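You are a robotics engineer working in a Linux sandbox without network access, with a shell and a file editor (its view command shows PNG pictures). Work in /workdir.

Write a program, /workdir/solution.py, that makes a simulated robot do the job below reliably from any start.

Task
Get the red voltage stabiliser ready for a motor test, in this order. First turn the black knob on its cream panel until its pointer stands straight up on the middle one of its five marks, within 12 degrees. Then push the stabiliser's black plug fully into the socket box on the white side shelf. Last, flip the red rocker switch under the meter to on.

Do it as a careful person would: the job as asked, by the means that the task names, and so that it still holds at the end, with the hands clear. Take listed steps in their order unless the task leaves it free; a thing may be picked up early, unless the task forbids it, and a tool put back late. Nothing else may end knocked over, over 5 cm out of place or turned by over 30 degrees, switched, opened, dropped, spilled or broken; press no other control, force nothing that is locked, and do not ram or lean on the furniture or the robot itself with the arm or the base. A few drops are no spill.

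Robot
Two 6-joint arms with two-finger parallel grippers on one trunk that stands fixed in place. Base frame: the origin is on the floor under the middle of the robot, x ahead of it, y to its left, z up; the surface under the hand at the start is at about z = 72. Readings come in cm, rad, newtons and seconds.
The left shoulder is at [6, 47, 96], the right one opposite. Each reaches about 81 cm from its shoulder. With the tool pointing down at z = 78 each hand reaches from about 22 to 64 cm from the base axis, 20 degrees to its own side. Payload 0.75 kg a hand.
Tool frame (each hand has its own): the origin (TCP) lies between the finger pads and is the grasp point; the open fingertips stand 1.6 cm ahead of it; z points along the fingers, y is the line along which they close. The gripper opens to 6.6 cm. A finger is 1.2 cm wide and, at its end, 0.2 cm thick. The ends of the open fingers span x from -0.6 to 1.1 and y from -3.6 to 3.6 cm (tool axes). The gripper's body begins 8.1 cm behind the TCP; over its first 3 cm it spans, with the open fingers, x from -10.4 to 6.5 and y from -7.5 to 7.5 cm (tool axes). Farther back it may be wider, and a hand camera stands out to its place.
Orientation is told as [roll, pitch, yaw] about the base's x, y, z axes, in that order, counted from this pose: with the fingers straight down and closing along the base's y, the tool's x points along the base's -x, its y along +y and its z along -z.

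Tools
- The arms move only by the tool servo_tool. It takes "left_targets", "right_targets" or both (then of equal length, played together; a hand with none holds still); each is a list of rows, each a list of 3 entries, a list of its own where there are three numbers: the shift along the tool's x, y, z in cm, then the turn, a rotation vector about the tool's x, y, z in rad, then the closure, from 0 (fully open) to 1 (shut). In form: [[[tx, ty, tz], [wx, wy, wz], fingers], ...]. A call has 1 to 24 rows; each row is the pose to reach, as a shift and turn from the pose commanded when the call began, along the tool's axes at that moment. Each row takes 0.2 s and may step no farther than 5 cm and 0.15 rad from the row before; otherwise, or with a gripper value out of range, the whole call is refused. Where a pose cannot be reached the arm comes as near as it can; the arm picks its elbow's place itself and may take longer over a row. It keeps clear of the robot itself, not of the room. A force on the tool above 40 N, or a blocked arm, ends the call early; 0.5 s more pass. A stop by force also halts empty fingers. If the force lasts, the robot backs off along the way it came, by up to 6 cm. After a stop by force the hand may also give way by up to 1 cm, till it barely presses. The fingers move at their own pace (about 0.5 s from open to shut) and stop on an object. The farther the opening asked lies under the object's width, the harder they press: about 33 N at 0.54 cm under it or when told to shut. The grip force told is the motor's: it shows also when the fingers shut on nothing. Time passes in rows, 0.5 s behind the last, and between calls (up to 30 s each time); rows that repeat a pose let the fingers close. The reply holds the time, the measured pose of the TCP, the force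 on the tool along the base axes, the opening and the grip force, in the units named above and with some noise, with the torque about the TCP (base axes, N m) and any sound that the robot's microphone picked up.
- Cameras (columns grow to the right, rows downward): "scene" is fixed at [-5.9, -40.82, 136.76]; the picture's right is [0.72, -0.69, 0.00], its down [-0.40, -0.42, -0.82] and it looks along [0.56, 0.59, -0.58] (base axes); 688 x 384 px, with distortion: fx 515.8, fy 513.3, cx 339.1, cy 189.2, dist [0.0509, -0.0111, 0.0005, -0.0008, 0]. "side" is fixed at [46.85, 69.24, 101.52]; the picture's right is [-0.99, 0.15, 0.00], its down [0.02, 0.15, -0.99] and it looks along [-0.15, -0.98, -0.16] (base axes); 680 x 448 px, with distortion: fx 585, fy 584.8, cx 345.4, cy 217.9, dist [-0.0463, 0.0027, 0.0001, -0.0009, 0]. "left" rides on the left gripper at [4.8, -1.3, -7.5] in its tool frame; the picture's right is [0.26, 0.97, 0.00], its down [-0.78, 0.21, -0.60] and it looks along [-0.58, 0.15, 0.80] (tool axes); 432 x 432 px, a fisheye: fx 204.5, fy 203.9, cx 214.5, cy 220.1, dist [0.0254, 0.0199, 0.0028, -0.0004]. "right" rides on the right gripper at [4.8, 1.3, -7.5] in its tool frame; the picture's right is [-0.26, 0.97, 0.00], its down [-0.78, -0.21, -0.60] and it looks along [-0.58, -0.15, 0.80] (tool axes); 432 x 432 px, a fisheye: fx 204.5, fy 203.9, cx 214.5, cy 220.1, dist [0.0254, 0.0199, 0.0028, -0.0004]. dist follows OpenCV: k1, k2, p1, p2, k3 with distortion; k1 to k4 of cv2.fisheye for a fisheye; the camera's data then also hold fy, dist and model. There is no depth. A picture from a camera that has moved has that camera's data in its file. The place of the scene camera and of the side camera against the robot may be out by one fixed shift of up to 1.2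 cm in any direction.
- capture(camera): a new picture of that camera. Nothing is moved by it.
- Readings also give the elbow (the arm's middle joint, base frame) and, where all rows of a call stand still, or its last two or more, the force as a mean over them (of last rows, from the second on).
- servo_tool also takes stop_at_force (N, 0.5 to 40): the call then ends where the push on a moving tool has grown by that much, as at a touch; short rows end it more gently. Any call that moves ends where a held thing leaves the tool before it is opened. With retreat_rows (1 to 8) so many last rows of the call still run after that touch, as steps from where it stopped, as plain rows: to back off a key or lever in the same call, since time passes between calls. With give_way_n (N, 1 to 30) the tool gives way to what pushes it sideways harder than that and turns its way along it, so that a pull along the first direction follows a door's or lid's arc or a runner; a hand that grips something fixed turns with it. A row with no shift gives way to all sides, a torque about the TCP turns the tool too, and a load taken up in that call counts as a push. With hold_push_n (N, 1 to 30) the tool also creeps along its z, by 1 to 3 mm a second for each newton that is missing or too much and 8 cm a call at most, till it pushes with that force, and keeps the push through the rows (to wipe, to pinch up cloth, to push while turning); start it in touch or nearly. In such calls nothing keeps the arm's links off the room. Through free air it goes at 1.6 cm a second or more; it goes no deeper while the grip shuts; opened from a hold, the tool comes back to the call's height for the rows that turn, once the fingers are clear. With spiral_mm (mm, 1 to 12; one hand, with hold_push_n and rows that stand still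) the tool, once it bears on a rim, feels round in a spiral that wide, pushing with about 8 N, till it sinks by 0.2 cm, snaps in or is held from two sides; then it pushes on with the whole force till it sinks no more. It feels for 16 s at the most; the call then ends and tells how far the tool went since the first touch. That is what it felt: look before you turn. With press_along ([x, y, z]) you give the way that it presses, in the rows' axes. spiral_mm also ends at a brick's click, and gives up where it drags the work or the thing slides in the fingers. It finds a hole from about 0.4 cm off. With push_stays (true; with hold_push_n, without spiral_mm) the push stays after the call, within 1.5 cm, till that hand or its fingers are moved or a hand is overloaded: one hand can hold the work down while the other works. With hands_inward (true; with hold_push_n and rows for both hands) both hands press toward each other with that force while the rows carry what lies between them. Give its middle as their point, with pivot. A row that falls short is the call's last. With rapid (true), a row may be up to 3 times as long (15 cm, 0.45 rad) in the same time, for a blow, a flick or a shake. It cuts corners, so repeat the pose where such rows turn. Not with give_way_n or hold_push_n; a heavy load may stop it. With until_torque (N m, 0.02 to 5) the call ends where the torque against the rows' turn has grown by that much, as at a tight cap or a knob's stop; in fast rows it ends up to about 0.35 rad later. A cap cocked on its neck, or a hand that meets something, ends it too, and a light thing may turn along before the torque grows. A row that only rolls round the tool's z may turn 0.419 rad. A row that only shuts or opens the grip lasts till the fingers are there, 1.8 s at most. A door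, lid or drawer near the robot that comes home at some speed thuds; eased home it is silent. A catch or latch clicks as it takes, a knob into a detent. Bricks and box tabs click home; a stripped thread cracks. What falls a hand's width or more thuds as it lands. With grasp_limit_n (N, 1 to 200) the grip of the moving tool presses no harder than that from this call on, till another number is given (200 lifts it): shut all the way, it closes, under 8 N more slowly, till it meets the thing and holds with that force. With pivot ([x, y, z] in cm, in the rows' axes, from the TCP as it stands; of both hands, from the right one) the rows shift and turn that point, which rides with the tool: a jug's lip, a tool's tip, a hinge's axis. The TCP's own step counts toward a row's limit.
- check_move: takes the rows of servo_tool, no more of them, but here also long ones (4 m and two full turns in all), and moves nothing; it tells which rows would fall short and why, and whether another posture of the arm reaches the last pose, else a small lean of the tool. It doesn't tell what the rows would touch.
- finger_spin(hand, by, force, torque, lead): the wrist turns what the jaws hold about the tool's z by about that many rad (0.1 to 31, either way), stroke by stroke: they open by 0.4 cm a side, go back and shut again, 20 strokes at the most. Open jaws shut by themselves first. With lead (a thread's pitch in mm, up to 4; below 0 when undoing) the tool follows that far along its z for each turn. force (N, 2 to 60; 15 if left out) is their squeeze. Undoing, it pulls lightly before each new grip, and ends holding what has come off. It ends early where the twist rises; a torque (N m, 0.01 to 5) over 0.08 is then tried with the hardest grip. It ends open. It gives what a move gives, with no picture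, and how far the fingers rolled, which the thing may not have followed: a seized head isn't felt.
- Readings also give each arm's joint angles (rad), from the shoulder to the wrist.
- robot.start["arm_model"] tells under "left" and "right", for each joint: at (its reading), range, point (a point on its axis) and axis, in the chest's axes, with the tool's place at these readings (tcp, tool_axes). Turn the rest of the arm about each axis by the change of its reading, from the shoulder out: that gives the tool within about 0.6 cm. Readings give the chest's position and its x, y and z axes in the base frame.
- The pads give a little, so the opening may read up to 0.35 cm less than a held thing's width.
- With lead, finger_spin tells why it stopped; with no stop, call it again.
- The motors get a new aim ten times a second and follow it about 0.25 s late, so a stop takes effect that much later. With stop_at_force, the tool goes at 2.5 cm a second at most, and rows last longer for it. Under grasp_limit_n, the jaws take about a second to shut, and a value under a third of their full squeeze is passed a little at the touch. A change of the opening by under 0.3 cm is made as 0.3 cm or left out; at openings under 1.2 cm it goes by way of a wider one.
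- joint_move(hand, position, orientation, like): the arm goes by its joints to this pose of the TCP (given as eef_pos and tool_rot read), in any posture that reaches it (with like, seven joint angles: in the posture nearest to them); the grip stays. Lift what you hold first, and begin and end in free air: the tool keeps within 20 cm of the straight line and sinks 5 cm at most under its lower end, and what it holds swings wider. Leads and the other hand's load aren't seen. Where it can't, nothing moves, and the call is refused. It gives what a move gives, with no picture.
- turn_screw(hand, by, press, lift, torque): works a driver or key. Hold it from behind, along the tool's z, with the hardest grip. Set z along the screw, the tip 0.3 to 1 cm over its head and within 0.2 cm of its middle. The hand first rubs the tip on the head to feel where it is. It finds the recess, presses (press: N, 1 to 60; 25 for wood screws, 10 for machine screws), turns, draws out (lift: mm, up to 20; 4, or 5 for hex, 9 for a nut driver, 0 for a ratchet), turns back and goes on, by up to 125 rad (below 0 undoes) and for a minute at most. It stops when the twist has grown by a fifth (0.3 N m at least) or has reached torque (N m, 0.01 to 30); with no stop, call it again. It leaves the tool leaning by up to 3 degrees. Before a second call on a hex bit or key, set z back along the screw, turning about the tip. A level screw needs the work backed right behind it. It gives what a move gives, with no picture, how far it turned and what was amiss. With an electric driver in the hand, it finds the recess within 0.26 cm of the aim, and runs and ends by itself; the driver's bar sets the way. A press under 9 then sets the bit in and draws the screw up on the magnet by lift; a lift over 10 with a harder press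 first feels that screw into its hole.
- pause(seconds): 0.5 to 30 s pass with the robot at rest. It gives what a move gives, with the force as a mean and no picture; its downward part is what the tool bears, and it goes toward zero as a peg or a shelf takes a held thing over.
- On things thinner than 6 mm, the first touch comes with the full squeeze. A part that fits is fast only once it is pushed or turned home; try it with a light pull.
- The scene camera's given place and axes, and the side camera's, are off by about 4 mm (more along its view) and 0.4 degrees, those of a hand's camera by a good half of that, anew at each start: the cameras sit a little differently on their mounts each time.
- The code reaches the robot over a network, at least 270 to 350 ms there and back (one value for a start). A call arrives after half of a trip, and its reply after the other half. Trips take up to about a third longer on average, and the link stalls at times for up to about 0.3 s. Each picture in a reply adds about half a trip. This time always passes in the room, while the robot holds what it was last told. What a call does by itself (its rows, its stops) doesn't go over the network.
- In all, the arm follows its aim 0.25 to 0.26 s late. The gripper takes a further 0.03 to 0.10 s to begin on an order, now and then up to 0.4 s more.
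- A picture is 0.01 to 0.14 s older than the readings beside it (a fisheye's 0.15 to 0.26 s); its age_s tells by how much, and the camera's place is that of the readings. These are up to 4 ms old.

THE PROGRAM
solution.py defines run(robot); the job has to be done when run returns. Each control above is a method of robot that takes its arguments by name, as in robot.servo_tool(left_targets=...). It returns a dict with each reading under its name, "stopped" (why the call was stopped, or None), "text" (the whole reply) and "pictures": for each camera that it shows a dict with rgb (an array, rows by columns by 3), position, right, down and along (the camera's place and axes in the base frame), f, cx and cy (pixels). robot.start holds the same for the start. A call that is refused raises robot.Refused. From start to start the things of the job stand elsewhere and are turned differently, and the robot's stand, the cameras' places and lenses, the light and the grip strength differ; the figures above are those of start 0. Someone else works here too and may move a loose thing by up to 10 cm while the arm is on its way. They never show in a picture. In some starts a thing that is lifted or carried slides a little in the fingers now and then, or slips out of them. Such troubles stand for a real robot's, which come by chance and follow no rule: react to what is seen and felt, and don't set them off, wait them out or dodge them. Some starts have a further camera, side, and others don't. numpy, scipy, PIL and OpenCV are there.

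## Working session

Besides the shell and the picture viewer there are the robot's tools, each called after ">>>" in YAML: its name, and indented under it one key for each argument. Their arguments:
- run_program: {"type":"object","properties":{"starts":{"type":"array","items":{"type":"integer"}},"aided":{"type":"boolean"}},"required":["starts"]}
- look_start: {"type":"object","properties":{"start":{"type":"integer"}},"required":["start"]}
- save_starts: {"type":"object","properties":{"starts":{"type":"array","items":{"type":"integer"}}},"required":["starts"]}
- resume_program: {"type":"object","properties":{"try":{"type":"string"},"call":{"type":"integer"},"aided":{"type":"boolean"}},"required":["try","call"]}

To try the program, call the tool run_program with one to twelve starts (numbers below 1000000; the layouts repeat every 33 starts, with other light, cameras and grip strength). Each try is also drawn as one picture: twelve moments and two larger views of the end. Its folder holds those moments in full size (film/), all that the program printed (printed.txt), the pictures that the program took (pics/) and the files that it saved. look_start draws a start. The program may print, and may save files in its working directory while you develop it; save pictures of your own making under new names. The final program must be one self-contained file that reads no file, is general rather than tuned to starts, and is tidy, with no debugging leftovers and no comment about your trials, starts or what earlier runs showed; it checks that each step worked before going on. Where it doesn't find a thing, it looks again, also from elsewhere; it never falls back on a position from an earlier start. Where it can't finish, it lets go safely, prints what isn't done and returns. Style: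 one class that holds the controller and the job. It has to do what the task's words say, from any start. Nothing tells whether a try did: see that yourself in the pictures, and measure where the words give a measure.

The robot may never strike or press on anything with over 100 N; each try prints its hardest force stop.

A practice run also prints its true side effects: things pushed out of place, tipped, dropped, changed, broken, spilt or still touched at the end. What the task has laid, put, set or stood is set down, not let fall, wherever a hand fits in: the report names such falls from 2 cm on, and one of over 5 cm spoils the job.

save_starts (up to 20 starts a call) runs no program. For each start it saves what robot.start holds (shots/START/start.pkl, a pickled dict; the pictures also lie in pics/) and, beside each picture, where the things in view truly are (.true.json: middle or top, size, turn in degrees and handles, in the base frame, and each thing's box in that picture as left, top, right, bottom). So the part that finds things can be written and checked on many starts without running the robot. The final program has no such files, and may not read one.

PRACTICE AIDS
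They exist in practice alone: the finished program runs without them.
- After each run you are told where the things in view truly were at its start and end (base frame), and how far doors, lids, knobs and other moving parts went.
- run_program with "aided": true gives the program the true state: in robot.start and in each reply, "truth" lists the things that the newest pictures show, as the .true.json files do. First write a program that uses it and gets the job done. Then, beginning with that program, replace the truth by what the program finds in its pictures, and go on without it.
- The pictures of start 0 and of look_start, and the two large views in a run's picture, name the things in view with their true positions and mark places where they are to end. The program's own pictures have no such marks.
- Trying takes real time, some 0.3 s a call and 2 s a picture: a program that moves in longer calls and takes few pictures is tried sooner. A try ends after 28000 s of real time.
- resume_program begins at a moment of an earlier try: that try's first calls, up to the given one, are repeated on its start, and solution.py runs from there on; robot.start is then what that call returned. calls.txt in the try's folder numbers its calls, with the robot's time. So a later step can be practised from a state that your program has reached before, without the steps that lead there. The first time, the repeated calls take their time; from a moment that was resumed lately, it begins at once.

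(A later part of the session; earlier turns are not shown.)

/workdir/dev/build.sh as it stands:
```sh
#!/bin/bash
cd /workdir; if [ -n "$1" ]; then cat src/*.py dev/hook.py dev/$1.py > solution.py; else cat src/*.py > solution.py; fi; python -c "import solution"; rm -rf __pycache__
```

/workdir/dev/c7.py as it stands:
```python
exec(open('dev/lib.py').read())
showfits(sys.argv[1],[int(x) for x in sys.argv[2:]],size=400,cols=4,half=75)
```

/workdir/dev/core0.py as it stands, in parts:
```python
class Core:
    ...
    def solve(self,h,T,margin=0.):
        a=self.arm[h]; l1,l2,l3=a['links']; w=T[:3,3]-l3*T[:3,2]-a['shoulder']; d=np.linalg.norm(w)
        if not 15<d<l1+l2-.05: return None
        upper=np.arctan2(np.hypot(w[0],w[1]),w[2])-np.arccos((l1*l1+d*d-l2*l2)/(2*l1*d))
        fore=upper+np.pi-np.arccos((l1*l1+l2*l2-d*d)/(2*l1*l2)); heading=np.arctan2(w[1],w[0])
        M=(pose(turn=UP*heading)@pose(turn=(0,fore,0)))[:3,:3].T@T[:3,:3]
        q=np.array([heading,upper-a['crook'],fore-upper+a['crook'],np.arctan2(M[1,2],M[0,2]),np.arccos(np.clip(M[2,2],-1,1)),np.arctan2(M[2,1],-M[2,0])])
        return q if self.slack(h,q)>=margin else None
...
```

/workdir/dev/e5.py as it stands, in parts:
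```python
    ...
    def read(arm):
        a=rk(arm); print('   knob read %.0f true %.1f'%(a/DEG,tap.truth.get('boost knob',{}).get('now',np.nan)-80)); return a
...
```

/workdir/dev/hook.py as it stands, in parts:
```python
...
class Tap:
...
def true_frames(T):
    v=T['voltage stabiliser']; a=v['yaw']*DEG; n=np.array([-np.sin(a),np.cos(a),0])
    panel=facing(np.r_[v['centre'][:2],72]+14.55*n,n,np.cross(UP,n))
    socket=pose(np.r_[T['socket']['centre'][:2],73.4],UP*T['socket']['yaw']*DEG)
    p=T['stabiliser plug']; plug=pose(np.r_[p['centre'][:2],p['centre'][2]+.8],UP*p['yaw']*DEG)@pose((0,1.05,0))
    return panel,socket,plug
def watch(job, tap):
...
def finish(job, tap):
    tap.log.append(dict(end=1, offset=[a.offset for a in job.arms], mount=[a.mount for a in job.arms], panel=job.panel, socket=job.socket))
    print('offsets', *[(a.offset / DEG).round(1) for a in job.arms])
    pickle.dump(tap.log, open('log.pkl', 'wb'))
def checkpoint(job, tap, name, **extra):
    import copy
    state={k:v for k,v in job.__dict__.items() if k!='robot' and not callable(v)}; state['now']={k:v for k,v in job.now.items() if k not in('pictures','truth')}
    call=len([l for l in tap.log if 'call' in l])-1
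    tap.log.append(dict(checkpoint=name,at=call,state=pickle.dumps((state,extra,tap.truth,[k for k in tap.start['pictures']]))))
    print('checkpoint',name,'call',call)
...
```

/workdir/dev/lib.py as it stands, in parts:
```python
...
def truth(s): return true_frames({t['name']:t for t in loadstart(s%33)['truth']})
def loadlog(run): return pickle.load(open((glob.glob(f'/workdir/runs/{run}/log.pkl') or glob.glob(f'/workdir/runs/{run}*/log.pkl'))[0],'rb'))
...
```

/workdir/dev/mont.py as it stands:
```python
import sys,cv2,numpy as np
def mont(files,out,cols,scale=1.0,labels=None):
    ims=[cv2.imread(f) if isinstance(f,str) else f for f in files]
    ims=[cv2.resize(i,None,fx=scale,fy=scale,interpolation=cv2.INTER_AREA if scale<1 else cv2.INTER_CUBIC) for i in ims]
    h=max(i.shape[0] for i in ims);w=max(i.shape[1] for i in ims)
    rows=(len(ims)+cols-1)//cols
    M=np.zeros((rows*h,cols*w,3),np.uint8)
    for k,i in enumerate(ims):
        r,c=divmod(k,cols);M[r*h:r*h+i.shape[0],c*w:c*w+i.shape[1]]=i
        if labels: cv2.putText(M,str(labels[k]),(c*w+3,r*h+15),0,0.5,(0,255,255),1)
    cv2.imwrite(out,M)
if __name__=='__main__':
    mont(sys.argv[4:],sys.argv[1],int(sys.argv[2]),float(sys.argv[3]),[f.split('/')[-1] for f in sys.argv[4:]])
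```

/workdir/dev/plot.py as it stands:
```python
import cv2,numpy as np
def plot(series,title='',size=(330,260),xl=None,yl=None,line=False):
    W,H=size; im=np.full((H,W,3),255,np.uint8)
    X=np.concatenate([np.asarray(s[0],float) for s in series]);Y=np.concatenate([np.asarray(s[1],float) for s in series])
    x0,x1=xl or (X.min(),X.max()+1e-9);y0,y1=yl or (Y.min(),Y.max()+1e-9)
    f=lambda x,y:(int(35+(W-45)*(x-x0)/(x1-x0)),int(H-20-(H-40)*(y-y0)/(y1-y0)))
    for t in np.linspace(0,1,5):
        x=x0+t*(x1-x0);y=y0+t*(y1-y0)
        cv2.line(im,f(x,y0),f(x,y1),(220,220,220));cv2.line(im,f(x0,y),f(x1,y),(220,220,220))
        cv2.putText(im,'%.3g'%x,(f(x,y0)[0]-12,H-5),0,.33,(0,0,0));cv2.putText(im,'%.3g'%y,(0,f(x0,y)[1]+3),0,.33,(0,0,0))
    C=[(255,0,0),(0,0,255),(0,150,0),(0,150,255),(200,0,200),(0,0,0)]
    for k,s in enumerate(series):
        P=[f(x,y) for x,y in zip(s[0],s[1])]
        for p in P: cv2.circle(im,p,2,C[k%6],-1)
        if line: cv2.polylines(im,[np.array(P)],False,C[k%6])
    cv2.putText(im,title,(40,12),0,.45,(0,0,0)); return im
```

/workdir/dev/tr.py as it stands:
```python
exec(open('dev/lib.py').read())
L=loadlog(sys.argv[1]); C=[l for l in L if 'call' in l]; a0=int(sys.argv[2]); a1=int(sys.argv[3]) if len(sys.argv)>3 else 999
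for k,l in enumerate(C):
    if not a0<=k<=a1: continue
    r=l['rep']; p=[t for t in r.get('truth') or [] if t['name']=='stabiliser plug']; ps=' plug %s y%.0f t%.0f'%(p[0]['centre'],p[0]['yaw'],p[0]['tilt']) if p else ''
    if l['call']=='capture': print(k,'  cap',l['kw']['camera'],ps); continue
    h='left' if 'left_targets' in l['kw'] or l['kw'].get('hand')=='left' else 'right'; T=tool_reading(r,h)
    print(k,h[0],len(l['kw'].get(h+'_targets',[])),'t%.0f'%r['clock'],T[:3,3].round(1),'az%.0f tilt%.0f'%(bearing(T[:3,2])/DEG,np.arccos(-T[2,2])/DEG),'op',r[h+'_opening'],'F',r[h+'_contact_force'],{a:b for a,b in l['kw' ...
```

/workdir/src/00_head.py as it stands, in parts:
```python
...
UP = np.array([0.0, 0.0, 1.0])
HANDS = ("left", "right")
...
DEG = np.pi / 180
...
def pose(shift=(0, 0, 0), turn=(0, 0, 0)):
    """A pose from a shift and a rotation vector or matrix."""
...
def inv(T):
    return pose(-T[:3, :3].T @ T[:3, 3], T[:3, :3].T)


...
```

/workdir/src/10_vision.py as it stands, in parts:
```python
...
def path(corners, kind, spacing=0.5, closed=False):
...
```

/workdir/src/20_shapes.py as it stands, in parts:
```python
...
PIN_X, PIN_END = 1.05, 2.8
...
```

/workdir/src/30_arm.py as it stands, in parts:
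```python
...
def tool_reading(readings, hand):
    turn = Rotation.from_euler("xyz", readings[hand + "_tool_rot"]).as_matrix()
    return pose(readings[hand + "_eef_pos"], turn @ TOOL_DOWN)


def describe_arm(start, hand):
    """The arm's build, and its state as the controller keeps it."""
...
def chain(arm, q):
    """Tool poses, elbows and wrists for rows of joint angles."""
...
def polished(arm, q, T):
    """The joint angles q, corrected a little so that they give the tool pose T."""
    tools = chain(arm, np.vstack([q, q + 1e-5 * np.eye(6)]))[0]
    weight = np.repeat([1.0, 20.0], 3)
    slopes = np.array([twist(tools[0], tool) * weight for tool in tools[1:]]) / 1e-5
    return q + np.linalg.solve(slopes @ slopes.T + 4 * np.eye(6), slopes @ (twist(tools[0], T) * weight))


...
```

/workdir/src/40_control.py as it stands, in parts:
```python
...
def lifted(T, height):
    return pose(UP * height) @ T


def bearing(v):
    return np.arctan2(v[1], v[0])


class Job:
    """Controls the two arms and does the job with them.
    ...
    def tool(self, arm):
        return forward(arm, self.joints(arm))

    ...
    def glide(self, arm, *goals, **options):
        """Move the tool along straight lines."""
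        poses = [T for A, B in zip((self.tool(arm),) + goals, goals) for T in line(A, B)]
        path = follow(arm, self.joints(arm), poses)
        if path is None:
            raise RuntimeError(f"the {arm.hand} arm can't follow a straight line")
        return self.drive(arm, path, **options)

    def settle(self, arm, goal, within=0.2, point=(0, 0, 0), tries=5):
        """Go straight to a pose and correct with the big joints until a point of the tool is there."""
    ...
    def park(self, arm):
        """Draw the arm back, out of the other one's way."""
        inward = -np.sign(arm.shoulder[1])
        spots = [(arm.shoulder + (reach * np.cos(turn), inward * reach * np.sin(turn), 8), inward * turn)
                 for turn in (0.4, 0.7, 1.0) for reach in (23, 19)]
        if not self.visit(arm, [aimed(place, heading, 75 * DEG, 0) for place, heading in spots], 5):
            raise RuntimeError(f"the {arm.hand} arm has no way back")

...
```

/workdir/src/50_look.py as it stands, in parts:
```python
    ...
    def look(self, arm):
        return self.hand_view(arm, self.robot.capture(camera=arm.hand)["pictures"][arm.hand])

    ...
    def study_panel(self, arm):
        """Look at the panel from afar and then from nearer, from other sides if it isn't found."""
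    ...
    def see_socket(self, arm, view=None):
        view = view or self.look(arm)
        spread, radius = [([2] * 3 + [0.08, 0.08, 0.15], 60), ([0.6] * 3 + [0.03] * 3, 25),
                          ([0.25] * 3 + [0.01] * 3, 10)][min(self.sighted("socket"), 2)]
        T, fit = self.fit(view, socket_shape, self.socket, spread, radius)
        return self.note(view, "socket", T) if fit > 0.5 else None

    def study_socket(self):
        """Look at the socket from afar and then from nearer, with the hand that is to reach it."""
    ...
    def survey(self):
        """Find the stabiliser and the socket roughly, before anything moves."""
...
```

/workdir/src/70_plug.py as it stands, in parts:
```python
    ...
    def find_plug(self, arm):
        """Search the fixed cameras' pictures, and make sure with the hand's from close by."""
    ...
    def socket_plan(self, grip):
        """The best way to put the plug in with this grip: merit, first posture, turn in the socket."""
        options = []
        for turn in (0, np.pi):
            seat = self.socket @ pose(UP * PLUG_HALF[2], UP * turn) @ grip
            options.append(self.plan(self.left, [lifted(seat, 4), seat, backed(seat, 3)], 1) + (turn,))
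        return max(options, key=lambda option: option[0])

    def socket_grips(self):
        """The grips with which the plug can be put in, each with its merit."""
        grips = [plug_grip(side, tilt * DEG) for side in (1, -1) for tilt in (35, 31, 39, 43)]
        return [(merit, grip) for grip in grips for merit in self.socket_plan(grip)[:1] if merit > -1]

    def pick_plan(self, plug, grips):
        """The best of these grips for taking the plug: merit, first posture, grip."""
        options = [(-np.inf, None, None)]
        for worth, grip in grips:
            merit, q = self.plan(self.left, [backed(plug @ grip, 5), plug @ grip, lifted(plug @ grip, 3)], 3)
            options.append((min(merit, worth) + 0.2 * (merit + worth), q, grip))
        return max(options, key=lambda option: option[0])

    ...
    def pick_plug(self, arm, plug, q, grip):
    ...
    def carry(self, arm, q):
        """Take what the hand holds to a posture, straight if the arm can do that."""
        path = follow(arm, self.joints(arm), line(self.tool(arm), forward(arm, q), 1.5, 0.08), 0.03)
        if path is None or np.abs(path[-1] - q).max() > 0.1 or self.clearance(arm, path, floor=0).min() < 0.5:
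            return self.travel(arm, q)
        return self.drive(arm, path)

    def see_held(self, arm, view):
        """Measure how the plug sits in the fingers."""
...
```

```bash
cd /workdir && python - <<'E'
exec(open('dev/lib.py').read())
L=loadlog('012_start1'); C=[l for l in L if 'call' in l]
for k,l in enumerate(C):
    if 'hold_push_n' in l['kw']: print(k, l['rep']['text'][:900]); print()
print(C[-1]['rep'].get('truth'))
E
tail -30 runs/012_start1/printed.txt; ls runs/012_start1; cat runs/012_start1/*.txt | grep -i -A12 "side effects" | head -40
```

```text
50 clock: 98.5
left_eef_pos: [53.88, 10.34, 76.28]
left_tool_rot: [0.022, -0.677, -0.811]
left_contact_force: [-8.2, 7.2, 10.0]
left_mean force: [-12.07, 7.9, 11.61]
left_ft_torque: [0.13, 0.26, 0.07]
left_opening: 3.29
left_grasp_force: 32.9
left_joint angles: [0.621, 0.815, 0.0, 1.503, 0.56, 0.18, -0.702]
left_elbow: [27.1, 31.9, 112.2]
right_eef_pos: [26.97, -38.44, 104.31]
right_tool_rot: [0.012, -0.3, 0.396]
right_contact_force: [1.1, 0.0, 0.1]
right_mean force: [0.81, 0.43, 0.0]
right_ft_torque: [-0.02, -0.03, -0.01]
right_opening: 6.59
right_grasp_force: 0.0
right_joint angles: [0.372, -0.642, 0.0, 2.218, 0.021, 1.267, -0.031]
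right_elbow: [-6.3, -51.8, 123.59]
left joints allow a turn about the tool's z of: [2.443, -3.84]
chest position: [-0.0, 0.01, 96.0]
chest axes: [[1.0, 0.0, 0.0003], [0.0, 1.0, -0.0001], [-0.0003, 0.0001, 1.0]]

52 clock: 101.9
left_eef_pos: [53.95, 10.32, 76.08]
left_tool_rot: [0.012, -0.679, -0.794]
left_contact_force: [-18.8, 13.6, 21.9]
left_mean force: [-15.98, 11.86, 18.16]
left_ft_torque: [0.1, 0.44, -0.02]
left_opening: 3.29
left_grasp_force: 32.8
left_joint angles: [0.621, 0.82, 0.0, 1.501, 0.592, 0.176, -0.721]
left_elbow: [27.2, 31.9, 112.1]
right_eef_pos: [26.97, -38.44, 104.31]
right_tool_rot: [0.012, -0.3, 0.396]
right_contact_force: [0.7, 1.2, 0.5]
right_mean force: [0.96, 0.57, 0.07]
right_ft_torque: [-0.01, -0.01, -0.01]
right_opening: 6.59
right_grasp_force: 0.0
right_joint angles: [0.372, -0.642, 0.0, 2.218, 0.021, 1.267, -0.031]
right_elbow: [-6.3, -51.8, 123.59]
left joints allow a turn about the tool's z of: [2.443, -3.84]
chest position: [-0.05, 0.02, 95.98]
chest axes: [[1.0, 0.0, 0.0006], [0.0, 1.0, -0.0003], [-0.0006, 0.0003, 1.0]]
heard: snap

54 clock: 105.4
left_eef_pos: [53.98, 10.31, 76.06]
left_tool_rot: [0.01, -0.68, -0.796]
left_contact_force: [-17.9, 13.6, 24.0]
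left_mean force: [-19.45, 14.73, 23.53]
left_ft_torque: [0.11, 0.68, -0.18]
left_opening: 3.29
left_grasp_force: 32.7
left_joint angles: [0.62, 0.822, 0.0, 1.501, 0.613, 0.176, -0.744]
left_elbow: [27.2, 31.9, 112.1]
right_eef_pos: [26.98, -38.42, 104.35]
right_tool_rot: [0.012, -0.3, 0.396]
right_contact_force: [0.9, 0.3, -0.7]
right_mean force: [0.69, 0.39, 0.01]
right_ft_torque: [-0.01, 0.04, -0.01]
right_opening: 6.59
right_grasp_force: 0.0
right_joint angles: [0.372, -0.642, 0.0, 2.218, 0.021, 1.267, -0.031]
right_elbow: [-6.3, -51.8, 123.59]
left joints allow a turn about the tool's z of: [2.269, -3.84]
chest position: [-0.06, 0.03, 95.98]
chest axes: [[1.0, 0.0, 0.0008], [0.0, 1.0, -0.0003], [-0.0008, 0.0003, 1.0]]

56 clock: 107.6
left_eef_pos: [54.04, 10.33, 75.99]
left_tool_rot: [0.007, -0.688, -0.796]
left_contact_force: [-0.7, 1.7, 6.7]
left_mean force: [-19.74, 15.28, 25.95]
left_ft_torque: [0.21, -0.16, 0.2]
left_opening: 3.29
left_grasp_force: 33.6
left_joint angles: [0.616, 0.824, 0.0, 1.503, 0.674, 0.171, -0.806]
left_elbow: [27.31, 31.9, 111.99]
right_eef_pos: [26.98, -38.42, 104.35]
right_tool_rot: [0.012, -0.3, 0.396]
right_contact_force: [0.2, 0.1, 0.6]
right_mean force: [0.71, 0.52, 0.13]
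right_ft_torque: [0.03, 0.0, -0.02]
right_opening: 6.59
right_grasp_force: 0.1
right_joint angles: [0.372, -0.642, 0.0, 2.218, 0.021, 1.267, -0.031]
right_elbow: [-6.3, -51.8, 123.59]
left joints allow a turn about the tool's z of: [2.269, -3.84]
chest position: [-0.03, 0.02, 95.98]
chest axes: [[1.0, 0.0, 0.0005], [0.0, 1.0, -0.0002], [-0.0005, 0.0002, 1.0]]
stops so far: 1, the hardest at 40 N
stopped

58 clock: 110.0
left_eef_pos: [54.22, 10.19, 75.72]
left_tool_rot: [0.002, -0.704, -0.79]
left_contact_force: [-0.5, 0.1, 0.0]
left_mean force: [-12.0, 10.0, 14.84]
left_ft_torque: [-0.34, -0.15, 0.0]
left_opening: 3.29
left_grasp_force: 33.2
left_joint angles: [0.616, 0.834, 0.0, 1.501, 0.791, 0.155, -0.92]
left_elbow: [27.4, 31.9, 111.69]
right_eef_pos: [26.98, -38.43, 104.35]
right_tool_rot: [0.012, -0.3, 0.396]
right_contact_force: [1.1, -0.1, -0.8]
right_mean force: [0.75, 0.67, 0.17]
right_ft_torque: [0.02, -0.01, -0.03]
right_opening: 6.59
right_grasp_force: 0.1
right_joint angles: [0.372, -0.642, 0.0, 2.218, 0.021, 1.267, -0.031]
right_elbow: [-6.3, -51.8, 123.59]
left joints allow a turn about the tool's z of: [2.094, -4.014]
chest position: [-0.0, -0.02, 96.02]
chest axes: [[1.0, -0.0001, 0.0001], [0.0001, 1.0, 0.0001], [-0.0001, -0.0001, 1.0]]
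stops so far: 2, the hardest at 40 N

[{'name': 'boost knob', 'centre': [40.5, -16.1, 79.6], 'handles': [[40.1, -15.8, 79.6]], 'moves': 'turns', 'axis': [0.77, -0.64, 0.0], 'pivot': [41.2, -16.7, 79.6], 'now': 0.0, 'shut_open': [0.0, 160.0]}, {'name': 'stabiliser plug', 'centre': [53.1, 10.6, 73.9], 'size': [3.4, 4.5, 4.0], 'yaw': -137.0, 'tilt': 0, 'foot_top_z': [71.9, 75.9]}, {'name': 'socket', 'centre': [53.7, 9.9, 72.5], 'size': [8.4, 8.4, 1.9], 'yaw': 45.0, 'tilt': 0, 'foot_top_z': [71.6, 73.4]}, {'name': 'stabiliser switch', 'centre': [48.4, -7.6, 75.6], 'handles': [[47.9, -7.2, 76.3]], 'moves': 'turns', 'axis': [0.64, 0.77, 0.0], 'pivot': [48.6, -7.7, 75.7], 'now': -12.0, 'shut_open': [-12.0, 12.0]}, {'name': 'stabiliser cord', 'centre': [58.9, 2.7, 71.8], 'corners': [[50.8, 15.3, 74.0], [49.3, -5.6, 73.3], [66.0, -6.2, 70.5], [67.4, 3.5, 70.1]], 'top_z': 74.9}, {'name': 'insulation film square', 'centre': [23.8, -39.1, 72.0], 'corners': [[23.7, -37.5, 72.0], [22.2, -39.2, 72.0], [24.0, -40.8, 72.0], [25.5, -39.0, 72.0]], 'top_z': 72.0, 'own_corners': [[24.0, -40.8, 72.0], [25.5, -39.0, 72.0], [23.7, -37.5, 72.0], [22.2, -39.2, 72.0]], 'lies_open': 1.0}, {'name': 'voltage stabiliser', 'centre': [55.1, -22.8, 80.6], 'size': [21.5, 30.1, 17.2], 'yaw': 50.0, 'tilt': 0, 'foot_top_z': [72.0, 89.2]}, {'name': 'insulation film square', 'centre': [21.7, -35.9, 72.0], 'corners': [[20.3, -34.9, 72.0], [20.7, -37.2, 72.0], [23.1, -36.8, 72.0], [22.7, -34.5, 72.0]], 'top_z': 72.0, 'own_corners': [[23.1, -36.8, 72.0], [22.7, -34.5, 72.0], [20.3, -34.9, 72.0], [20.7, -37.2, 72.0]], 'lies_open': 1.0}, {'name': 'insulation film square', 'centre': [21.3, -41.7, 72.0], 'corners': [[19.7, -41.2, 72.0], [20.9, -43.3, 72.0], [22.9, -42.1, 72.0], [21.6, -40.0, 72.0]], 'top_z': 72.0, 'own_corners':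 [[20.9, -43.3, 72.0], [22.9, -42.1, 72.0], [21.6, -40.0, 72.0], [19.7, -41.2, 72.0]], 'lies_open': 1.0}, {'name': 'insulation film square', 'centre': [19.2, -38.4, 72.0], 'corners': [[18.1, -37.1, 72.0], [17.8, -39.4, 72.0], [20.2, -39.7, 72.0], [20.5, -37.4, 72.0]], 'top_z': 72.0, 'own_corners': [[20.2, -39.7, 72.0], [20.5, -37.4, 72.0], [18.1, -37.1, 72.0], [17.8, -39.4, 72.0]], 'lies_open': 1.0}, {'name': 'bearing cup', 'centre': [38.4, -34.5, 72.8], 'size': [5.2, 5.2, 1.6], 'yaw': 45.0, 'tilt': 0, 'foot_top_z': [72.0, 73.6]}, {'name': 'insulation film square', 'centre': [18.7, -44.2, 72.0], 'corners': [[17.3, -43.3, 72.0], [17.9, -45.7, 72.0], [20.2, -45.1, 72.0], [19.5, -42.7, 72.0]], 'top_z': 72.0, 'own_corners': [[17.9, -45.7, 72.0], [20.2, -45.1, 72.0], [19.5, -42.7, 72.0], [17.3, -43.3, 72.0]], 'lies_open': 1.0}, {'name': 'insulation film square', 'centre': [16.6, -40.9, 72.0], 'corners': [[16.0, -39.4, 72.0], [15.0, -41.5, 72.0], [17.2, -42.5, 72.0], [18.2, -40.4, 72.0]], 'top_z': 72.0, 'own_corners': [[17.2, -42.5, 72.0], [18.2, -40.4, 72.0], [16.0, -39.4, 72.0], [15.0, -41.5, 72.0]], 'lies_open': 1.0}, {'name': 'ball bearing', 'centre': [14.1, -45.7, 72.5], 'size': [3.5, 3.5, 1.1], 'yaw': 45.0, 'tilt': 0, 'foot_top_z': [72.0, 73.1]}, {'name': 'small motor rotor', 'centre': [41.4, -47.9, 74.0], 'size': [10.3, 4.0, 4.0], 'yaw': 107.0, 'tilt': 11, 'foot_top_z': [71.6, 76.3]}, {'name': 'wooden tool handle', 'centre': [44.7, -32.6, 73.3], 'size': [18.2, 2.5, 2.5], 'yaw': 146.0, 'tilt': 0, 'foot_top_z': [72.0, 74.5]}]
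   fit#26 plug q=0.64 moved [ 0.03 -0.12  0.05] [ 3.8 -0.3 -2. ]
opening 3.29
> insert_plug call 21
   fit#31 plug q=0.72 moved [-0.06 -0.01 -0.04] [-0.9 -1.  -0.8]
   fit#37 plug q=0.70 moved [ 0.02  0.03 -0.05] [-0.5  0.4  1.9]
   fit#38 socket q=0.70 moved [ 0.17  0.05 -0.  ] [-0.3 -0.7  0.3]
   fit#46 plug q=0.65 moved [-0.01  0.03 -0.02] [0.5 0.  0.7]
   fit#47 socket q=0.71 moved [ 0.11  0.05 -0.04] [-0.  -0.4  0.2]
   fit#52 plug q=0.69 moved [ 0.06 -0.04  0.02] [-1.4  1.3  2.3]
   fit#53 socket q=0.69 moved [0.06 0.21 0.32] [-0.  -3.6  0.2]
est plug in socket [ 0.14 -0.09  2.89] tips [ 0.02 -0.02  0.1 ] z [ 0.04 -0.02  1.  ] -178.4 true plug in socket [0.14 0.08 3.4 ] yaw -180.0
est plug in socket [-0.16  0.05  2.4 ] tips [-0.19  0.05 -0.4 ] z [0.01 0.   1.  ] -179.9 true plug in socket [-0.11  0.15  2.8 ] yaw 178.0
  F [-14.0, 9.1, 5.6] []
est plug in socket [0.04 0.09 1.71] tips [ 0.02  0.08 -1.09] z [0.01 0.   1.  ] -179.9 true plug in socket [0.1  0.22 2.2 ] yaw 178.0
  F [-7.0, 2.5, 5.6] []
est plug in socket [-0.1  -0.01  1.48] tips [-0.11 -0.01 -1.32] z [0. 0. 1.] 180.0 true plug in socket [0.03 0.15 1.9 ] yaw 178.0
  F [-12.9, 8.1, 7.4] []
6 '' [-8.2, 7.2, 10.0] 98.5 []
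est plug in socket [-0.13 -0.37  0.96] tips [-0.15 -0.41 -1.84] z [0.01 0.01 1.  ] -180.0 true plug in socket [ 0.03 -0.27  1.4 ] yaw 178.0
12 '\nheard: snap' [-18.8, 13.6, 21.9] 101.9 ['heard: snap']
est plug in socket [-0.13 -0.43  0.76] tips [-0.17 -0.48 -2.04] z [0.02 0.02 1.  ] -179.4 true plug in socket [ 0.03 -0.13  1.3 ] yaw 178.0
18 '' [-17.9, 13.6, 24.0] 105.4 []
est plug in socket [-0.12 -0.47  0.75] tips [-0.17 -0.52 -2.05] z [0.02 0.02 1.  ] -179.6 true plug in socket [ 0.03 -0.13  1.3 ] yaw 178.0
   [call 56 servo_tool stopped: stopped in row 5 (left hand): the force on the tool passed its limit at 40 N (the readings are from after the stop); the commanded pose is now the measured one]
24 '\nstops so far: 1, the hardest at 40 N\nstopped in row 5 (left hand): the force on the tool passed its limit at 40 N (the readings are from after the stop); the commanded pose is now the measured one' [-0.7, 1.7, 6.7] 107.6 []
est plug in socket [-0.11 -0.52  0.69] tips [-0.16 -0.59 -2.11] z [0.02 0.03 1.  ] -179.7 true plug in socket [ 0.03 -0.13  1.3 ] yaw 178.0
   [call 58 servo_tool stopped: stopped in row 5 (left hand): the force on the tool passed its limit at 40 N (the readings are from after the stop); the commanded pose is now the measured one]
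30 '\nstops so far: 2, the hardest at 40 N\nstopped in row 5 (left hand): the force on the tool passed its limit at 40 N (the readings are from after the stop); the commanded pose is now the measured one' [-0.5, 0.1, 0.0] 110.0 []
est plug in socket [-0.15 -0.8   0.44] tips [-0.22 -0.92 -2.35] z [0.03 0.04 1.  ] -179.6 true plug in socket [ 0.03 -0.13  1.3 ] yaw 178.0
offsets [-0.   0.5 -0.5  1.6  1.3  0.3] [ 0. -0.  0.  0. -0.  0.]
calls.txt
film
film.png
log.pkl
pics
printed.txt
solution.py
```

```bash
cd /workdir && cat > dev/k1.py <<'E'
exec(open('dev/lib.py').read())
def jac(arm,q):
    T=chain(arm,np.vstack([q,q+1e-5*np.eye(6)]))[0]
    return np.array([np.r_[(U[:3,3]-T[0][:3,3])/100,Rotation.from_matrix(U[:3,:3]@T[0][:3,:3].T).as_rotvec()] for U in T[1:]])/1e-5
X=[];Y=[]
for run in sorted(os.listdir('runs')):
    if run<'007' or not os.path.exists(f'runs/{run}/log.pkl'): continue
    L=loadlog(run); C=[l for l in L if 'call' in l]; st=C[0]['rep']
    if 'arm_model' not in st: continue
    A={h:describe_arm(st,h) for h in HANDS}; ok={h:True for h in HANDS}
    for l in C[1:]:
        r=l['rep']
        for h in HANDS:
            rows=l['kw'].get(h+'_targets')
            if not rows: continue
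            a=A[h]; a.aim=a.aim@pose(rows[-1][0],rows[-1][1])
            if 'hold_push_n' in l['kw'] or r['stopped']: ok[h]=False
            if not ok[h]: continue
            q=polished(a,np.delete(r[h+'_joint angles'],2)*a.sign,tool_reading(r,h))
            qc=q
            for _ in range(6): qc=polished(a,qc,a.aim)
            if abs(q[4])<0.25: continue
            tau=jac(a,q)@np.r_[r[h+'_contact_force'],r[h+'_ft_torque']]
            X.append(qc-q);Y.append(-tau)
X=np.array(X);Y=np.array(Y);print(len(X))
for k in range(6):
    p=np.polyfit(X[:,k],Y[:,k],1); res=Y[:,k]-np.polyval(p,X[:,k]); g=np.abs(res)<2.5*res.std(); p=np.polyfit(X[g,k],Y[g,k],1); res=Y[g,k]-np.polyval(p,X[g,k])
    print(k,'K %.1f  tau0 %.2f zero at %.4f res %.3f'%(p[0],p[1],-p[1]/p[0],res.std()),'dq pct',np.percentile(X[:,k]*1000,[2,20,50,80,98]).round(1),'tau pct',np.percentile(Y[:,k],[2,20,50,80,98]))
np.savez('dev/k1.npz',X=X,Y=Y)
E
python dev/k1.py; cat dev/plot.py
```

```text
282
0 K 34.4  tau0 -0.29 zero at 0.0085 res 1.295 dq pct [-12.2  -2.7  -0.    4.2  10.4] tau pct [-3.67 -1.38 -0.22  0.69  2.6 ]
1 K 61.5  tau0 0.23 zero at -0.0038 res 1.236 dq pct [-37.7 -24.7   2.2   8.6  15.8] tau pct [-3.72 -1.22  0.18  1.3   3.09]
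2 K 247.9  tau0 -0.47 zero at 0.0019 res 2.679 dq pct [-14.5  -5.6   1.7  10.   20.3] tau pct [-5.66 -3.77  0.89  3.82  4.78]
3 K -2.5  tau0 0.11 zero at 0.0452 res 0.482 dq pct [-21.   -6.3   1.1   9.3  23.6] tau pct [-0.93 -0.28  0.09  0.49  1.2 ]
4 K 96.9  tau0 0.22 zero at -0.0022 res 2.254 dq pct [-15.2  -8.4  -3.    1.7   9.7] tau pct [-4.49 -2.48 -0.04  2.14  4.09]
5 K -0.5  tau0 0.00 zero at 0.0084 res 0.057 dq pct [-18.6  -6.9  -0.3   7.   21.6] tau pct [-0.11 -0.05  0.    0.06  0.13]
import cv2,numpy as np
def plot(series,title='',size=(330,260),xl=None,yl=None,line=False):
    W,H=size; im=np.full((H,W,3),255,np.uint8)
    X=np.concatenate([np.asarray(s[0],float) for s in series]);Y=np.concatenate([np.asarray(s[1],float) for s in series])
    x0,x1=xl or (X.min(),X.max()+1e-9);y0,y1=yl or (Y.min(),Y.max()+1e-9)
    f=lambda x,y:(int(35+(W-45)*(x-x0)/(x1-x0)),int(H-20-(H-40)*(y-y0)/(y1-y0)))
    for t in np.linspace(0,1,5):
        x=x0+t*(x1-x0);y=y0+t*(y1-y0)
        cv2.line(im,f(x,y0),f(x,y1),(220,220,220));cv2.line(im,f(x0,y),f(x1,y),(220,220,220))
        cv2.putText(im,'%.3g'%x,(f(x,y0)[0]-12,H-5),0,.33,(0,0,0));cv2.putText(im,'%.3g'%y,(0,f(x0,y)[1]+3),0,.33,(0,0,0))
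    C=[(255,0,0),(0,0,255),(0,150,0),(0,150,255),(200,0,200),(0,0,0)]
    for k,s in enumerate(series):
        P=[f(x,y) for x,y in zip(s[0],s[1])]
        for p in P: cv2.circle(im,p,2,C[k%6],-1)
        if line: cv2.polylines(im,[np.array(P)],False,C[k%6])
    cv2.putText(im,title,(40,12),0,.45,(0,0,0)); return im
```

```bash
cd /workdir && cat > dev/k2.py <<'E'
exec(open('dev/lib.py').read())
def jac(arm,q):
    T=chain(arm,np.vstack([q,q+1e-5*np.eye(6)]))[0]
    return np.array([np.r_[(U[:3,3]-T[0][:3,3])/100,Rotation.from_matrix(U[:3,:3]@T[0][:3,:3].T).as_rotvec()] for U in T[1:]])/1e-5
D=[]
for run in sorted(os.listdir('runs')):
    if run<'003' or not os.path.exists(f'runs/{run}/log.pkl'): continue
    try: L=loadlog(run)
    except Exception as e: continue
    C=[l for l in L if 'call' in l]; st=C[0]['rep']
    if 'arm_model' not in st: continue
    A={h:describe_arm(st,h) for h in HANDS}; ok={h:True for h in HANDS}
    for k,l in enumerate(C[1:]):
        r=l['rep']
        for h in HANDS:
            rows=l['kw'].get(h+'_targets')
            if not rows: continue
            a=A[h]; a.aim=a.aim@pose(rows[-1][0],rows[-1][1])
            if 'hold_push_n' in l['kw'] or r['stopped']: ok[h]=False
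            if not ok[h]: continue
            q=polished(a,np.delete(r[h+'_joint angles'],2)*a.sign,tool_reading(r,h))
            qc=q
            for _ in range(6): qc=polished(a,qc,a.aim)
            if abs(q[4])<0.25: continue
            D.append((q,qc-q,jac(a,q),np.r_[r.get(h+'_mean force',r[h+'_contact_force']),r[h+'_ft_torque']],run,k+1))
print(len(D)); pickle.dump(D,open('dev/k2.pkl','wb'))
W=np.array([d[3] for d in D])
def tryit(name,f,cols=slice(0,3)):
    A=np.array([f(d[2])*d[1] for d in D])[:,cols]; A=np.concatenate([A,np.array([f(d[2]) for d in D])[:,cols][...,:3]],-1); y=-W[:,cols]
    x=least_squares(lambda x:(A@x-y).ravel(),np.zeros(9),loss='soft_l1').x
    print(name,x.round(2),'res',np.median(np.abs(A@x-y),0),'of',np.median(np.abs(y),0))
tryit('pos only',lambda J:np.linalg.pinv(J[:,:3]))
tryit('first 3',lambda J:np.c_[np.linalg.inv(J[:3,:3]),np.zeros((3,3))])
for lam in (1e-6,1e-4,1e-3,3e-3,1e-2):
    tryit('full %g'%lam,lambda J:np.linalg.solve(J.T@J+lam*np.eye(6),J.T))
    tryit('   torque',lambda J:np.linalg.solve(J.T@J+lam*np.eye(6),J.T),slice(3,6))
E
python dev/k2.py
```

```text
Traceback (most recent call last):
  File "/workdir/dev/k2.py", line 10, in <module>
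    C=[l for l in L if 'call' in l]; st=C[0]['rep']
                                        ~^^^
IndexError: list index out of range
```

```bash
cd /workdir && sed -i "s/if run<'003'/if run<'007'/" dev/k2.py && python dev/k2.py
```

```text
282
pos only [   66.62   136.36   316.61   184.92   322.8  -6888.23    -0.35     0.48    -0.24] res [2.97 3.36 2.12] of [7.13 8.7  5.1 ]
first 3 [-43.38 130.62 154.41  63.62 -53.41 -53.13  -0.24   0.61  -0.66] res [3.34 4.64 2.33] of [7.13 8.7  5.1 ]
full 1e-06 [-38.22 148.44 119.08  -8.91 -42.8    0.1   -0.01   0.85  -0.35] res [3.32 3.71 1.6 ] of [7.13 8.7  5.1 ]
   torque [-0.22 -2.54  1.2  -0.04 13.61 -0.05  0.03 -0.13 -0.04] res [0.13 0.12 0.1 ] of [0.19 0.14 0.16]
full 0.0001 [-38.03 148.68 120.45  -8.41 -42.75  -0.49  -0.01   0.85  -0.35] res [3.35 3.69 1.58] of [7.13 8.7  5.1 ]
   torque [-0.22 -2.56  1.23 -0.05 13.65 -0.03  0.03 -0.13 -0.04] res [0.13 0.12 0.1 ] of [0.19 0.14 0.16]
full 0.001 [-36.49 150.84 132.07  -4.69 -43.21  -5.6   -0.01   0.87  -0.38] res [3.26 3.6  1.56] of [7.13 8.7  5.1 ]
   torque [-0.22 -2.65  1.49 -0.15 14.01  0.09  0.03 -0.14 -0.03] res [0.13 0.12 0.1 ] of [0.19 0.14 0.16]
full 0.003 [-35.36 155.92 154.72   1.31 -47.11 -14.41   0.01   0.91  -0.44] res [3.22 3.65 1.61] of [7.13 8.7  5.1 ]
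   torque [-0.09 -2.67  1.93 -0.33 14.79  0.34  0.05 -0.14 -0.03] res [0.13 0.12 0.1 ] of [0.19 0.14 0.16]
full 0.01 [-43.3  172.94 219.37  30.9  -44.86 -32.14   0.03   1.05  -0.54] res [3.35 3.78 1.76] of [7.13 8.7  5.1 ]
   torque [ 1.38 -2.19  2.78 -0.47 17.34  0.71  0.1  -0.19 -0.07] res [0.13 0.13 0.1 ] of [0.19 0.14 0.16]
```

```bash
cd /workdir && cat > dev/e7.py <<'E'
def rel(j,tap):
    P,S,G=true_frames(tap.truth); S=S if (S[:3,0]@j.socket[:3,0])>0 else S@pose(turn=UP*np.pi)
    d=inv(S)@G; return '%s yaw %.0f tilt %d'%(d[:3,3],bearing(d[:3,0])/DEG,tap.truth['stabiliser plug']['tilt'])
def run(robot):
    tap=Tap(robot); j=Job(tap); watch(j,tap)
    try:
        j.survey()
        for a in j.arms: j.park(a)
        a=j.left
        j.study_panel(a); j.study_socket(); G=j.socket_grips()
        plug=j.find_plug(a); m,q,grip=j.pick_plan(plug,G)
        j.pick_plug(a,plug,q,grip)
        j.glide(a, lifted(j.tool(a), 3)); j.see_held(a, j.look(a))
        _, q, turn = j.socket_plan(j.grip); j.carry(a,q); socket=j.socket
        for height in (PIN_END + 1.5, PIN_END + 0.8):
            j.settle(a, socket @ pose(UP * height, UP * turn) @ j.grip, 0.2, inv(j.grip)[:3, 3])
            view = j.look(a); j.see_held(a, view); seen = j.see_socket(a, view); socket=pose(seen[:3, 3], j.socket[:3, :3])
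        checkpoint(j,tap,'over',socket=socket,turn=turn)
        tests=[(0,y,0,0,0) for y in (-.2,.1,.3,-.5,-.7)]+[(x,-.2,0,0,0) for x in (.25,.45)]+[(0,-.2,t,0,0) for t in (5,-5,9)]+[(0,-.2,0,5,0)]+[(0,-.2,0,0,t) for t in (6,12)]
        for x,y,rx,ry,rz in tests:
            at=lambda h: socket@pose((x,y,h))@pose(turn=np.array([rx,ry,rz])*DEG)@pose(turn=UP*turn)@j.grip
            j.heard=[]
            j.settle(a,at(3.1),0.12,inv(j.grip)[:3,3]); j.settle(a,at(1.5),0.12,inv(j.grip)[:3,3],2); j.look(a); r1=rel(j,tap); f1=j.now['left_contact_force']; z1=j.tool(a)[2,3]
            j.glide(a,at(0.0),free=False); j.look(a); print((x,y,rx,ry,rz),r1,f1,'->',rel(j,tap),j.now['left_contact_force'],'dz %.2f'%(j.tool(a)[2,3]-z1),j.heard)
            if j.heard: break
            j.glide(a,at(3.1))
    finally: finish(j,tap)
E
dev/build.sh e7
```

```text
(no output)
```

>>> run_program:
  starts: [1]
  aided: true

```text
start 1: the program ran to its end; ended at 275 s after 165 calls; force stops 0; side effects: none; picture: runs/014_start1/film.png
truly, at the start (base frame, cm): boost knob middle [40.5, -16.1, 79.6], turned to 0.0 degrees (shut 0.0, open 160.0); stabiliser plug middle [40.8, -5.9, 74.0], turned -155.0 degrees; socket middle [53.7, 9.9, 72.5], turned 45.0 degrees; stabiliser switch middle [48.4, -7.6, 75.6], turned to -12.0 degrees (shut -12.0, open 12.0); voltage stabiliser middle [55.1, -22.8, 80.6], turned 50.0 degrees; purple slot pick middle [40.9, -26.6, 73.0], turned 140.0 degrees; bearing cup middle [38.4, -34.5, 72.8], turned 45.0 degrees; wooden tool handle middle [44.7, -32.6, 73.3], turned 146.0 degrees; stabiliser cord middle [54.0, 0.1, 71.3]; insulation film square middle [21.7, -35.9, 72.0], its own corners [[23.1, -36.8, 72.0], [22.7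, -34.5, 72.0], [20.3, -34.9, 72.0], [20.7, -37.2, 72.0]], 100% lying open; insulation film square middle [23.8, -39.1, 72.0], its own corners [[24.0, -40.8, 72.0], [25.5, -39.0, 72.0], [23.7, -37.5, 72.0], [22.2, -39.2, 72.0]], 100% lying open; insulation film square middle [19.2, -38.4, 72.0], its own corners [[20.2, -39.7, 72.0], [20.5, -37.4, 72.0], [18.1, -37.1, 72.0], [17.8, -39.4, 72.0]], 100% lying open; insulation film square middle [21.3, -41.7, 72.0], its own corners [[20.9, -43.3, 72.0], [22.9, -42.1, 72.0], [21.6, -40.0, 72.0], [19.7, -41.2, 72.0]], 100% lying open; insulation film square middle [16.6, -40.9, 72.0], its own corners [[17.2, -42.5, 72.0], [18.2, -40.4, 72.0], [16.0, -39.4, 72.0], [15.0, -41.5, 72.0]], 100% lying open
truly, at the end (base frame, cm): boost knob middle [40.5, -16.1, 79.6], turned to 0.0 degrees (shut 0.0, open 160.0); stabiliser plug middle [41.2, -5.1, 74.0], turned -157.0 degrees; socket middle [53.7, 9.9, 72.5], turned 45.0 degrees; stabiliser switch middle [48.4, -7.6, 75.6], turned to -12.0 degrees (shut -12.0, open 12.0); stabiliser cord middle [54.4, 0.2, 71.3]; insulation film square middle [23.8, -39.1, 72.0], its own corners [[24.0, -40.8, 72.0], [25.5, -39.0, 72.0], [23.7, -37.5, 72.0], [22.2, -39.2, 72.0]], 100% lying open; voltage stabiliser middle [55.1, -22.8, 80.6], turned 50.0 degrees; insulation film square middle [21.7, -35.9, 72.0], its own corners [[23.1, -36.8, 72.0], [22.7, -34.5, 72.0], [20.3, -34.9, 72.0], [20.7, -37.2, 72.0]], 100% lying open; insulation film square middle [21.3, -41.7, 72.0], its own corners [[20.9, -43.3, 72.0], [22.9, -42.1, 72.0], [21.6, -40.0, 72.0], [19.7, -41.2, 72.0]], 100% lying open; insulation film square middle [19.2, -38.4, 72.0], its own corners [[20.2, -39.7, 72.0], [20.5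, -37.4, 72.0], [18.1, -37.1, 72.0], [17.8, -39.4, 72.0]], 100% lying open; bearing cup middle [38.4, -34.5, 72.8], turned 45.0 degrees; insulation film square middle [18.7, -44.2, 72.0], its own corners [[17.9, -45.7, 72.0], [20.2, -45.1, 72.0], [19.5, -42.7, 72.0], [17.3, -43.3, 72.0]], 100% lying open; insulation film square middle [16.6, -40.9, 72.0], its own corners [[17.2, -42.5, 72.0], [18.2, -40.4, 72.0], [16.0, -39.4, 72.0], [15.0, -41.5, 72.0]], 100% lying open; ball bearing middle [14.1, -45.7, 72.5], turned 45.0 degrees; small motor rotor middle [41.4, -47.9, 74.0], turned 107.0 degrees; wooden tool handle middle [44.7, -32.6, 73.3], turned 146.0 degrees
truly, parts that move: boost knob turns from 0 (shut) to 160 (open) degrees: 0 at the start, 0 to 0 on the way, 0 at the end; stabiliser switch turns from -12 (shut) to 12 (open) degrees: -12 at the start, -12 to -12 on the way, -12 at the end; voltmeter needle turns from 0 (shut) to 90 (open) degrees: -0 at the start, -0 to -0 on the way, -0 at the end
 moved [ 0.02  0.09 -0.09] [-1.   0.7 -1.1]
   [call 21 servo_tool stopped: stopped in row 7 (left hand): the held thing left the tool; the commanded pose is now the measured one]
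   fit#30 plug q=0.48 moved [-0.01 -0.19 -0.99] [ 1.7 -0.4  1.5]
   fit#36 plug q=0.32 moved [0.41 0.65 0.41] [5.1 0.2 0.3]
   fit#37 socket q=0.88 moved [ 0.22  0.05 -0.01] [-0.2 -0.1  0.2]
   fit#40 plug q=0.23 moved [ 0.42 -0.55 -0.44] [0.4 0.6 0.3]
   fit#41 socket q=0.89 moved [ 0.05  0.02 -0.04] [0.  0.  0.2]
checkpoint over call 29
(0, -0.2, 0, 0, 0) [-19.84  -2.74   1.4 ] yaw 158 tilt 1 [0.7, 0.5, 5.7] -> [-19.84  -2.74   1.4 ] yaw 158 tilt 1 [-12.5, 10.1, 5.2] dz -1.46 []
(0, 0.1, 0, 0, 0) [-19.84  -2.74   1.4 ] yaw 158 tilt 1 [10.9, -7.8, -1.9] -> [-19.84  -2.74   1.4 ] yaw 158 tilt 1 [-12.2, 10.7, 6.4] dz -1.53 []
(0, 0.3, 0, 0, 0) [-19.84  -2.74   1.4 ] yaw 158 tilt 1 [-0.3, 1.6, 5.3] -> [-19.84  -2.74   1.4 ] yaw 158 tilt 1 [-8.9, 5.8, 5.7] dz -1.62 []
(0, -0.5, 0, 0, 0) [-19.84  -2.74   1.4 ] yaw 158 tilt 1 [14.6, -10.4, -8.3] -> [-19.84  -2.74   1.4 ] yaw 158 tilt 1 [-10.8, 6.9, 6.0] dz -1.19 []
(0, -0.7, 0, 0, 0) [-19.84  -2.74   1.4 ] yaw 158 tilt 1 [9.2, -7.1, -8.8] -> [-19.84  -2.74   1.4 ] yaw 158 tilt 1 [-17.2, 10.7, 6.9] dz -1.48 []
(0.25, -0.2, 0, 0, 0) [-19.84  -2.74   1.4 ] yaw 158 tilt 1 [8.7, -13.9, -1.4] -> [-19.84  -2.74   1.4 ] yaw 158 tilt 1 [-18.0, 6.4, 8.5] dz -1.19 []
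(0.45, -0.2, 0, 0, 0) [-19.84  -2.74   1.4 ] yaw 158 tilt 1 [-1.9, -8.0, -2.2] -> [-19.84  -2.74   1.4 ] yaw 158 tilt 1 [-19.4, 3.6, 10.1] dz -1.43 []
(0, -0.2, 5, 0, 0) [-19.84  -2.74   1.4 ] yaw 158 tilt 1 [-22.3, 9.2, 8.6] -> [-19.84  -2.74   1.4 ] yaw 158 tilt 1 [-17.6, 11.0, 6.8] dz -1.95 []
(0, -0.2, -5, 0, 0) [-19.84  -2.74   1.4 ] yaw 158 tilt 1 [-4.1, 3.5, 5.7] -> [-19.84  -2.74   1.4 ] yaw 158 tilt 1 [-13.7, 8.7, 7.2] dz -1.42 []
(0, -0.2, 9, 0, 0) [-19.84  -2.74   1.4 ] yaw 158 tilt 1 [7.7, -9.2, -1.5] -> [-19.84  -2.74   1.4 ] yaw 158 tilt 1 [-19.1, 11.5, 6.7] dz -1.36 []
(0, -0.2, 0, 5, 0) [-19.84  -2.74   1.4 ] yaw 158 tilt 1 [-15.9, -2.3, -0.7] -> [-19.84  -2.74   1.4 ] yaw 158 tilt 1 [-21.1, 1.3, 11.4] dz -1.32 []
(0, -0.2, 0, 0, 6) [-19.84  -2.74   1.4 ] yaw 158 tilt 1 [12.1, -8.5, -8.2] -> [-19.84  -2.74   1.4 ] yaw 158 tilt 1 [-14.9, 9.8, 5.7] dz -1.65 []
(0, -0.2, 0, 0, 12) [-19.84  -2.74   1.4 ] yaw 158 tilt 1 [1.8, -2.2, -1.9] -> [-19.84  -2.74   1.4 ] yaw 158 tilt 1 [-6.8, 6.5, 6.1] dz -1.41 []
offsets [-0.   0.2  0.1  1.8  0.7  0.7] [-0. -0.  0. -0.  0.  0.]
```

```bash
cd /workdir && python dev/tr.py 014_start1 13 24 | cut -c1-220; python - <<'E'
exec(open('dev/lib.py').read())
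L=loadlog('014_start1'); C=[l for l in L if 'call' in l]; print(C[21]['rep']['text'][-400:]); print([ (i,l['fit']) for i,l in enumerate(L) if 'fit' in l])
E
python dev/c7.py 014_start1 19 22 26 30; python dev/tr.py 012_start1 13 24 | cut -c1-220
```

```text
13 l 9 t39 [38.  -3.6 82.4] az-59 tilt31 op 6.59 F [-3.9, 7.7, -2.9]   
14   cap left  plug [40.8, -5.9, 74.0] y-155 t1
15 l 4 t43 [40.4 -4.4 81.4] az-63 tilt36 op 6.59 F [-5.7, 7.1, 4.3]   
16   cap left  plug [40.8, -5.9, 74.0] y-155 t1
17 l 8 t47 [41.3 -5.9 77.7] az-67 tilt36 op 6.59 F [-13.0, 15.6, 6.1]   
18   cap left  plug [40.8, -5.9, 74.0] y-155 t1
19 l 5 t50 [41.6 -6.7 76.5] az-67 tilt35 op 6.59 F [-13.5, 18.9, 5.8]   
20 l 4 t52 [41.6 -6.8 76.5] az-67 tilt34 op 3.32 F [-13.4, 18.3, 5.5]   
21 l 7 t55 [41.4 -6.4 78.5] az-67 tilt33 op 0.0 F [-5.0, 7.4, 0.4]   stopped in row 7 (left hand): the held thing left the tool; the comman
22   cap left  plug [40.9, -5.7, 74.0] y-157 t1
23 l 16 t60 [53.5  9.8 80.7] az-49 tilt34 op 0.0 F [17.4, -12.9, -7.4]   
24 l 3 t62 [53.7  9.7 80.7] az-48 tilt35 op 0.0 F [-11.8, 7.0, 5.0]   
ng: 6.59
right_grasp_force: 0.1
right_joint angles: [0.375, -0.639, 0.0, 2.22, 0.019, 1.265, -0.028]
right_elbow: [-6.2, -51.79, 123.6]
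left joints allow a turn about the tool's z of: [2.618, -3.491]
chest position: [0.02, 0.0, 96.0]
chest axes: [[1.0, 0.0, 0.0], [0.0, 1.0, 0.0], [0.0, 0.0, 1.0]]
stopped in row 7 (left hand): the held thing left the tool; the commanded pose is now the measured one
[(5, 'panel_shape'), (8, 'panel_shape'), (11, 'socket_shape'), (14, 'socket_shape'), (19, 'plug_shape'), (22, 'plug_shape'), (25, 'plug_shape'), (30, 'plug_shape'), (36, 'plug_shape'), (37, 'socket_shape'), (40, 'plug_shape'), (41, 'socket_shape')]
13 l 9 t38 [38.1 -3.7 82.6] az-58 tilt31 op 6.59 F [-8.7, 14.4, 2.0]   
14   cap left  plug [40.8, -5.9, 74.0] y-155 t1
15 l 4 t42 [40.2 -4.3 81.2] az-61 tilt35 op 6.59 F [-10.5, 13.6, 5.5]   
16   cap left  plug [40.8, -5.9, 74.0] y-155 t1
17 l 8 t46 [41.4 -6.1 77.6] az-62 tilt33 op 6.59 F [-13.0, 19.2, 4.5]   
18 l 3 t48 [41.2 -6.1 77.6] az-63 tilt32 op 6.59 F [3.5, -3.8, -5.9]   
19   cap left  plug [40.8, -5.9, 74.0] y-155 t1
20 l 4 t51 [41.6 -6.5 76.5] az-65 tilt36 op 6.59 F [3.1, -4.8, 5.0]   
21 l 4 t52 [41.5 -6.5 76.4] az-64 tilt36 op 3.29 F [-5.1, 5.6, 6.5]   
22 l 7 t55 [41.4 -6.1 78.4] az-65 tilt35 op 3.29 F [14.1, -17.8, -9.8]   
23   cap left  plug [40.8, -5.3, 76.0] y-153 t2
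24 l 16 t60 [53.5 10.  80. ] az-45 tilt36 op 3.29 F [8.2, -8.3, -9.4]   Traceback (most recent call last):
  File "/workdir/dev/c7.py", line 2, in <module>
    showfits(sys.argv[1],[int(x) for x in sys.argv[2:]],size=400,cols=4,half=75)
    ~~~~~~~~^^^^^^^^^^^^^^^^^^^^^^^^^^^^^^^^^^^^^^^^^^^^^^^^^^^^^^^^^^^^^^^^^^^^
  File "<string>", line 35, in showfits
  File "<string>", line 32, in logview
KeyError: 'pic'
```

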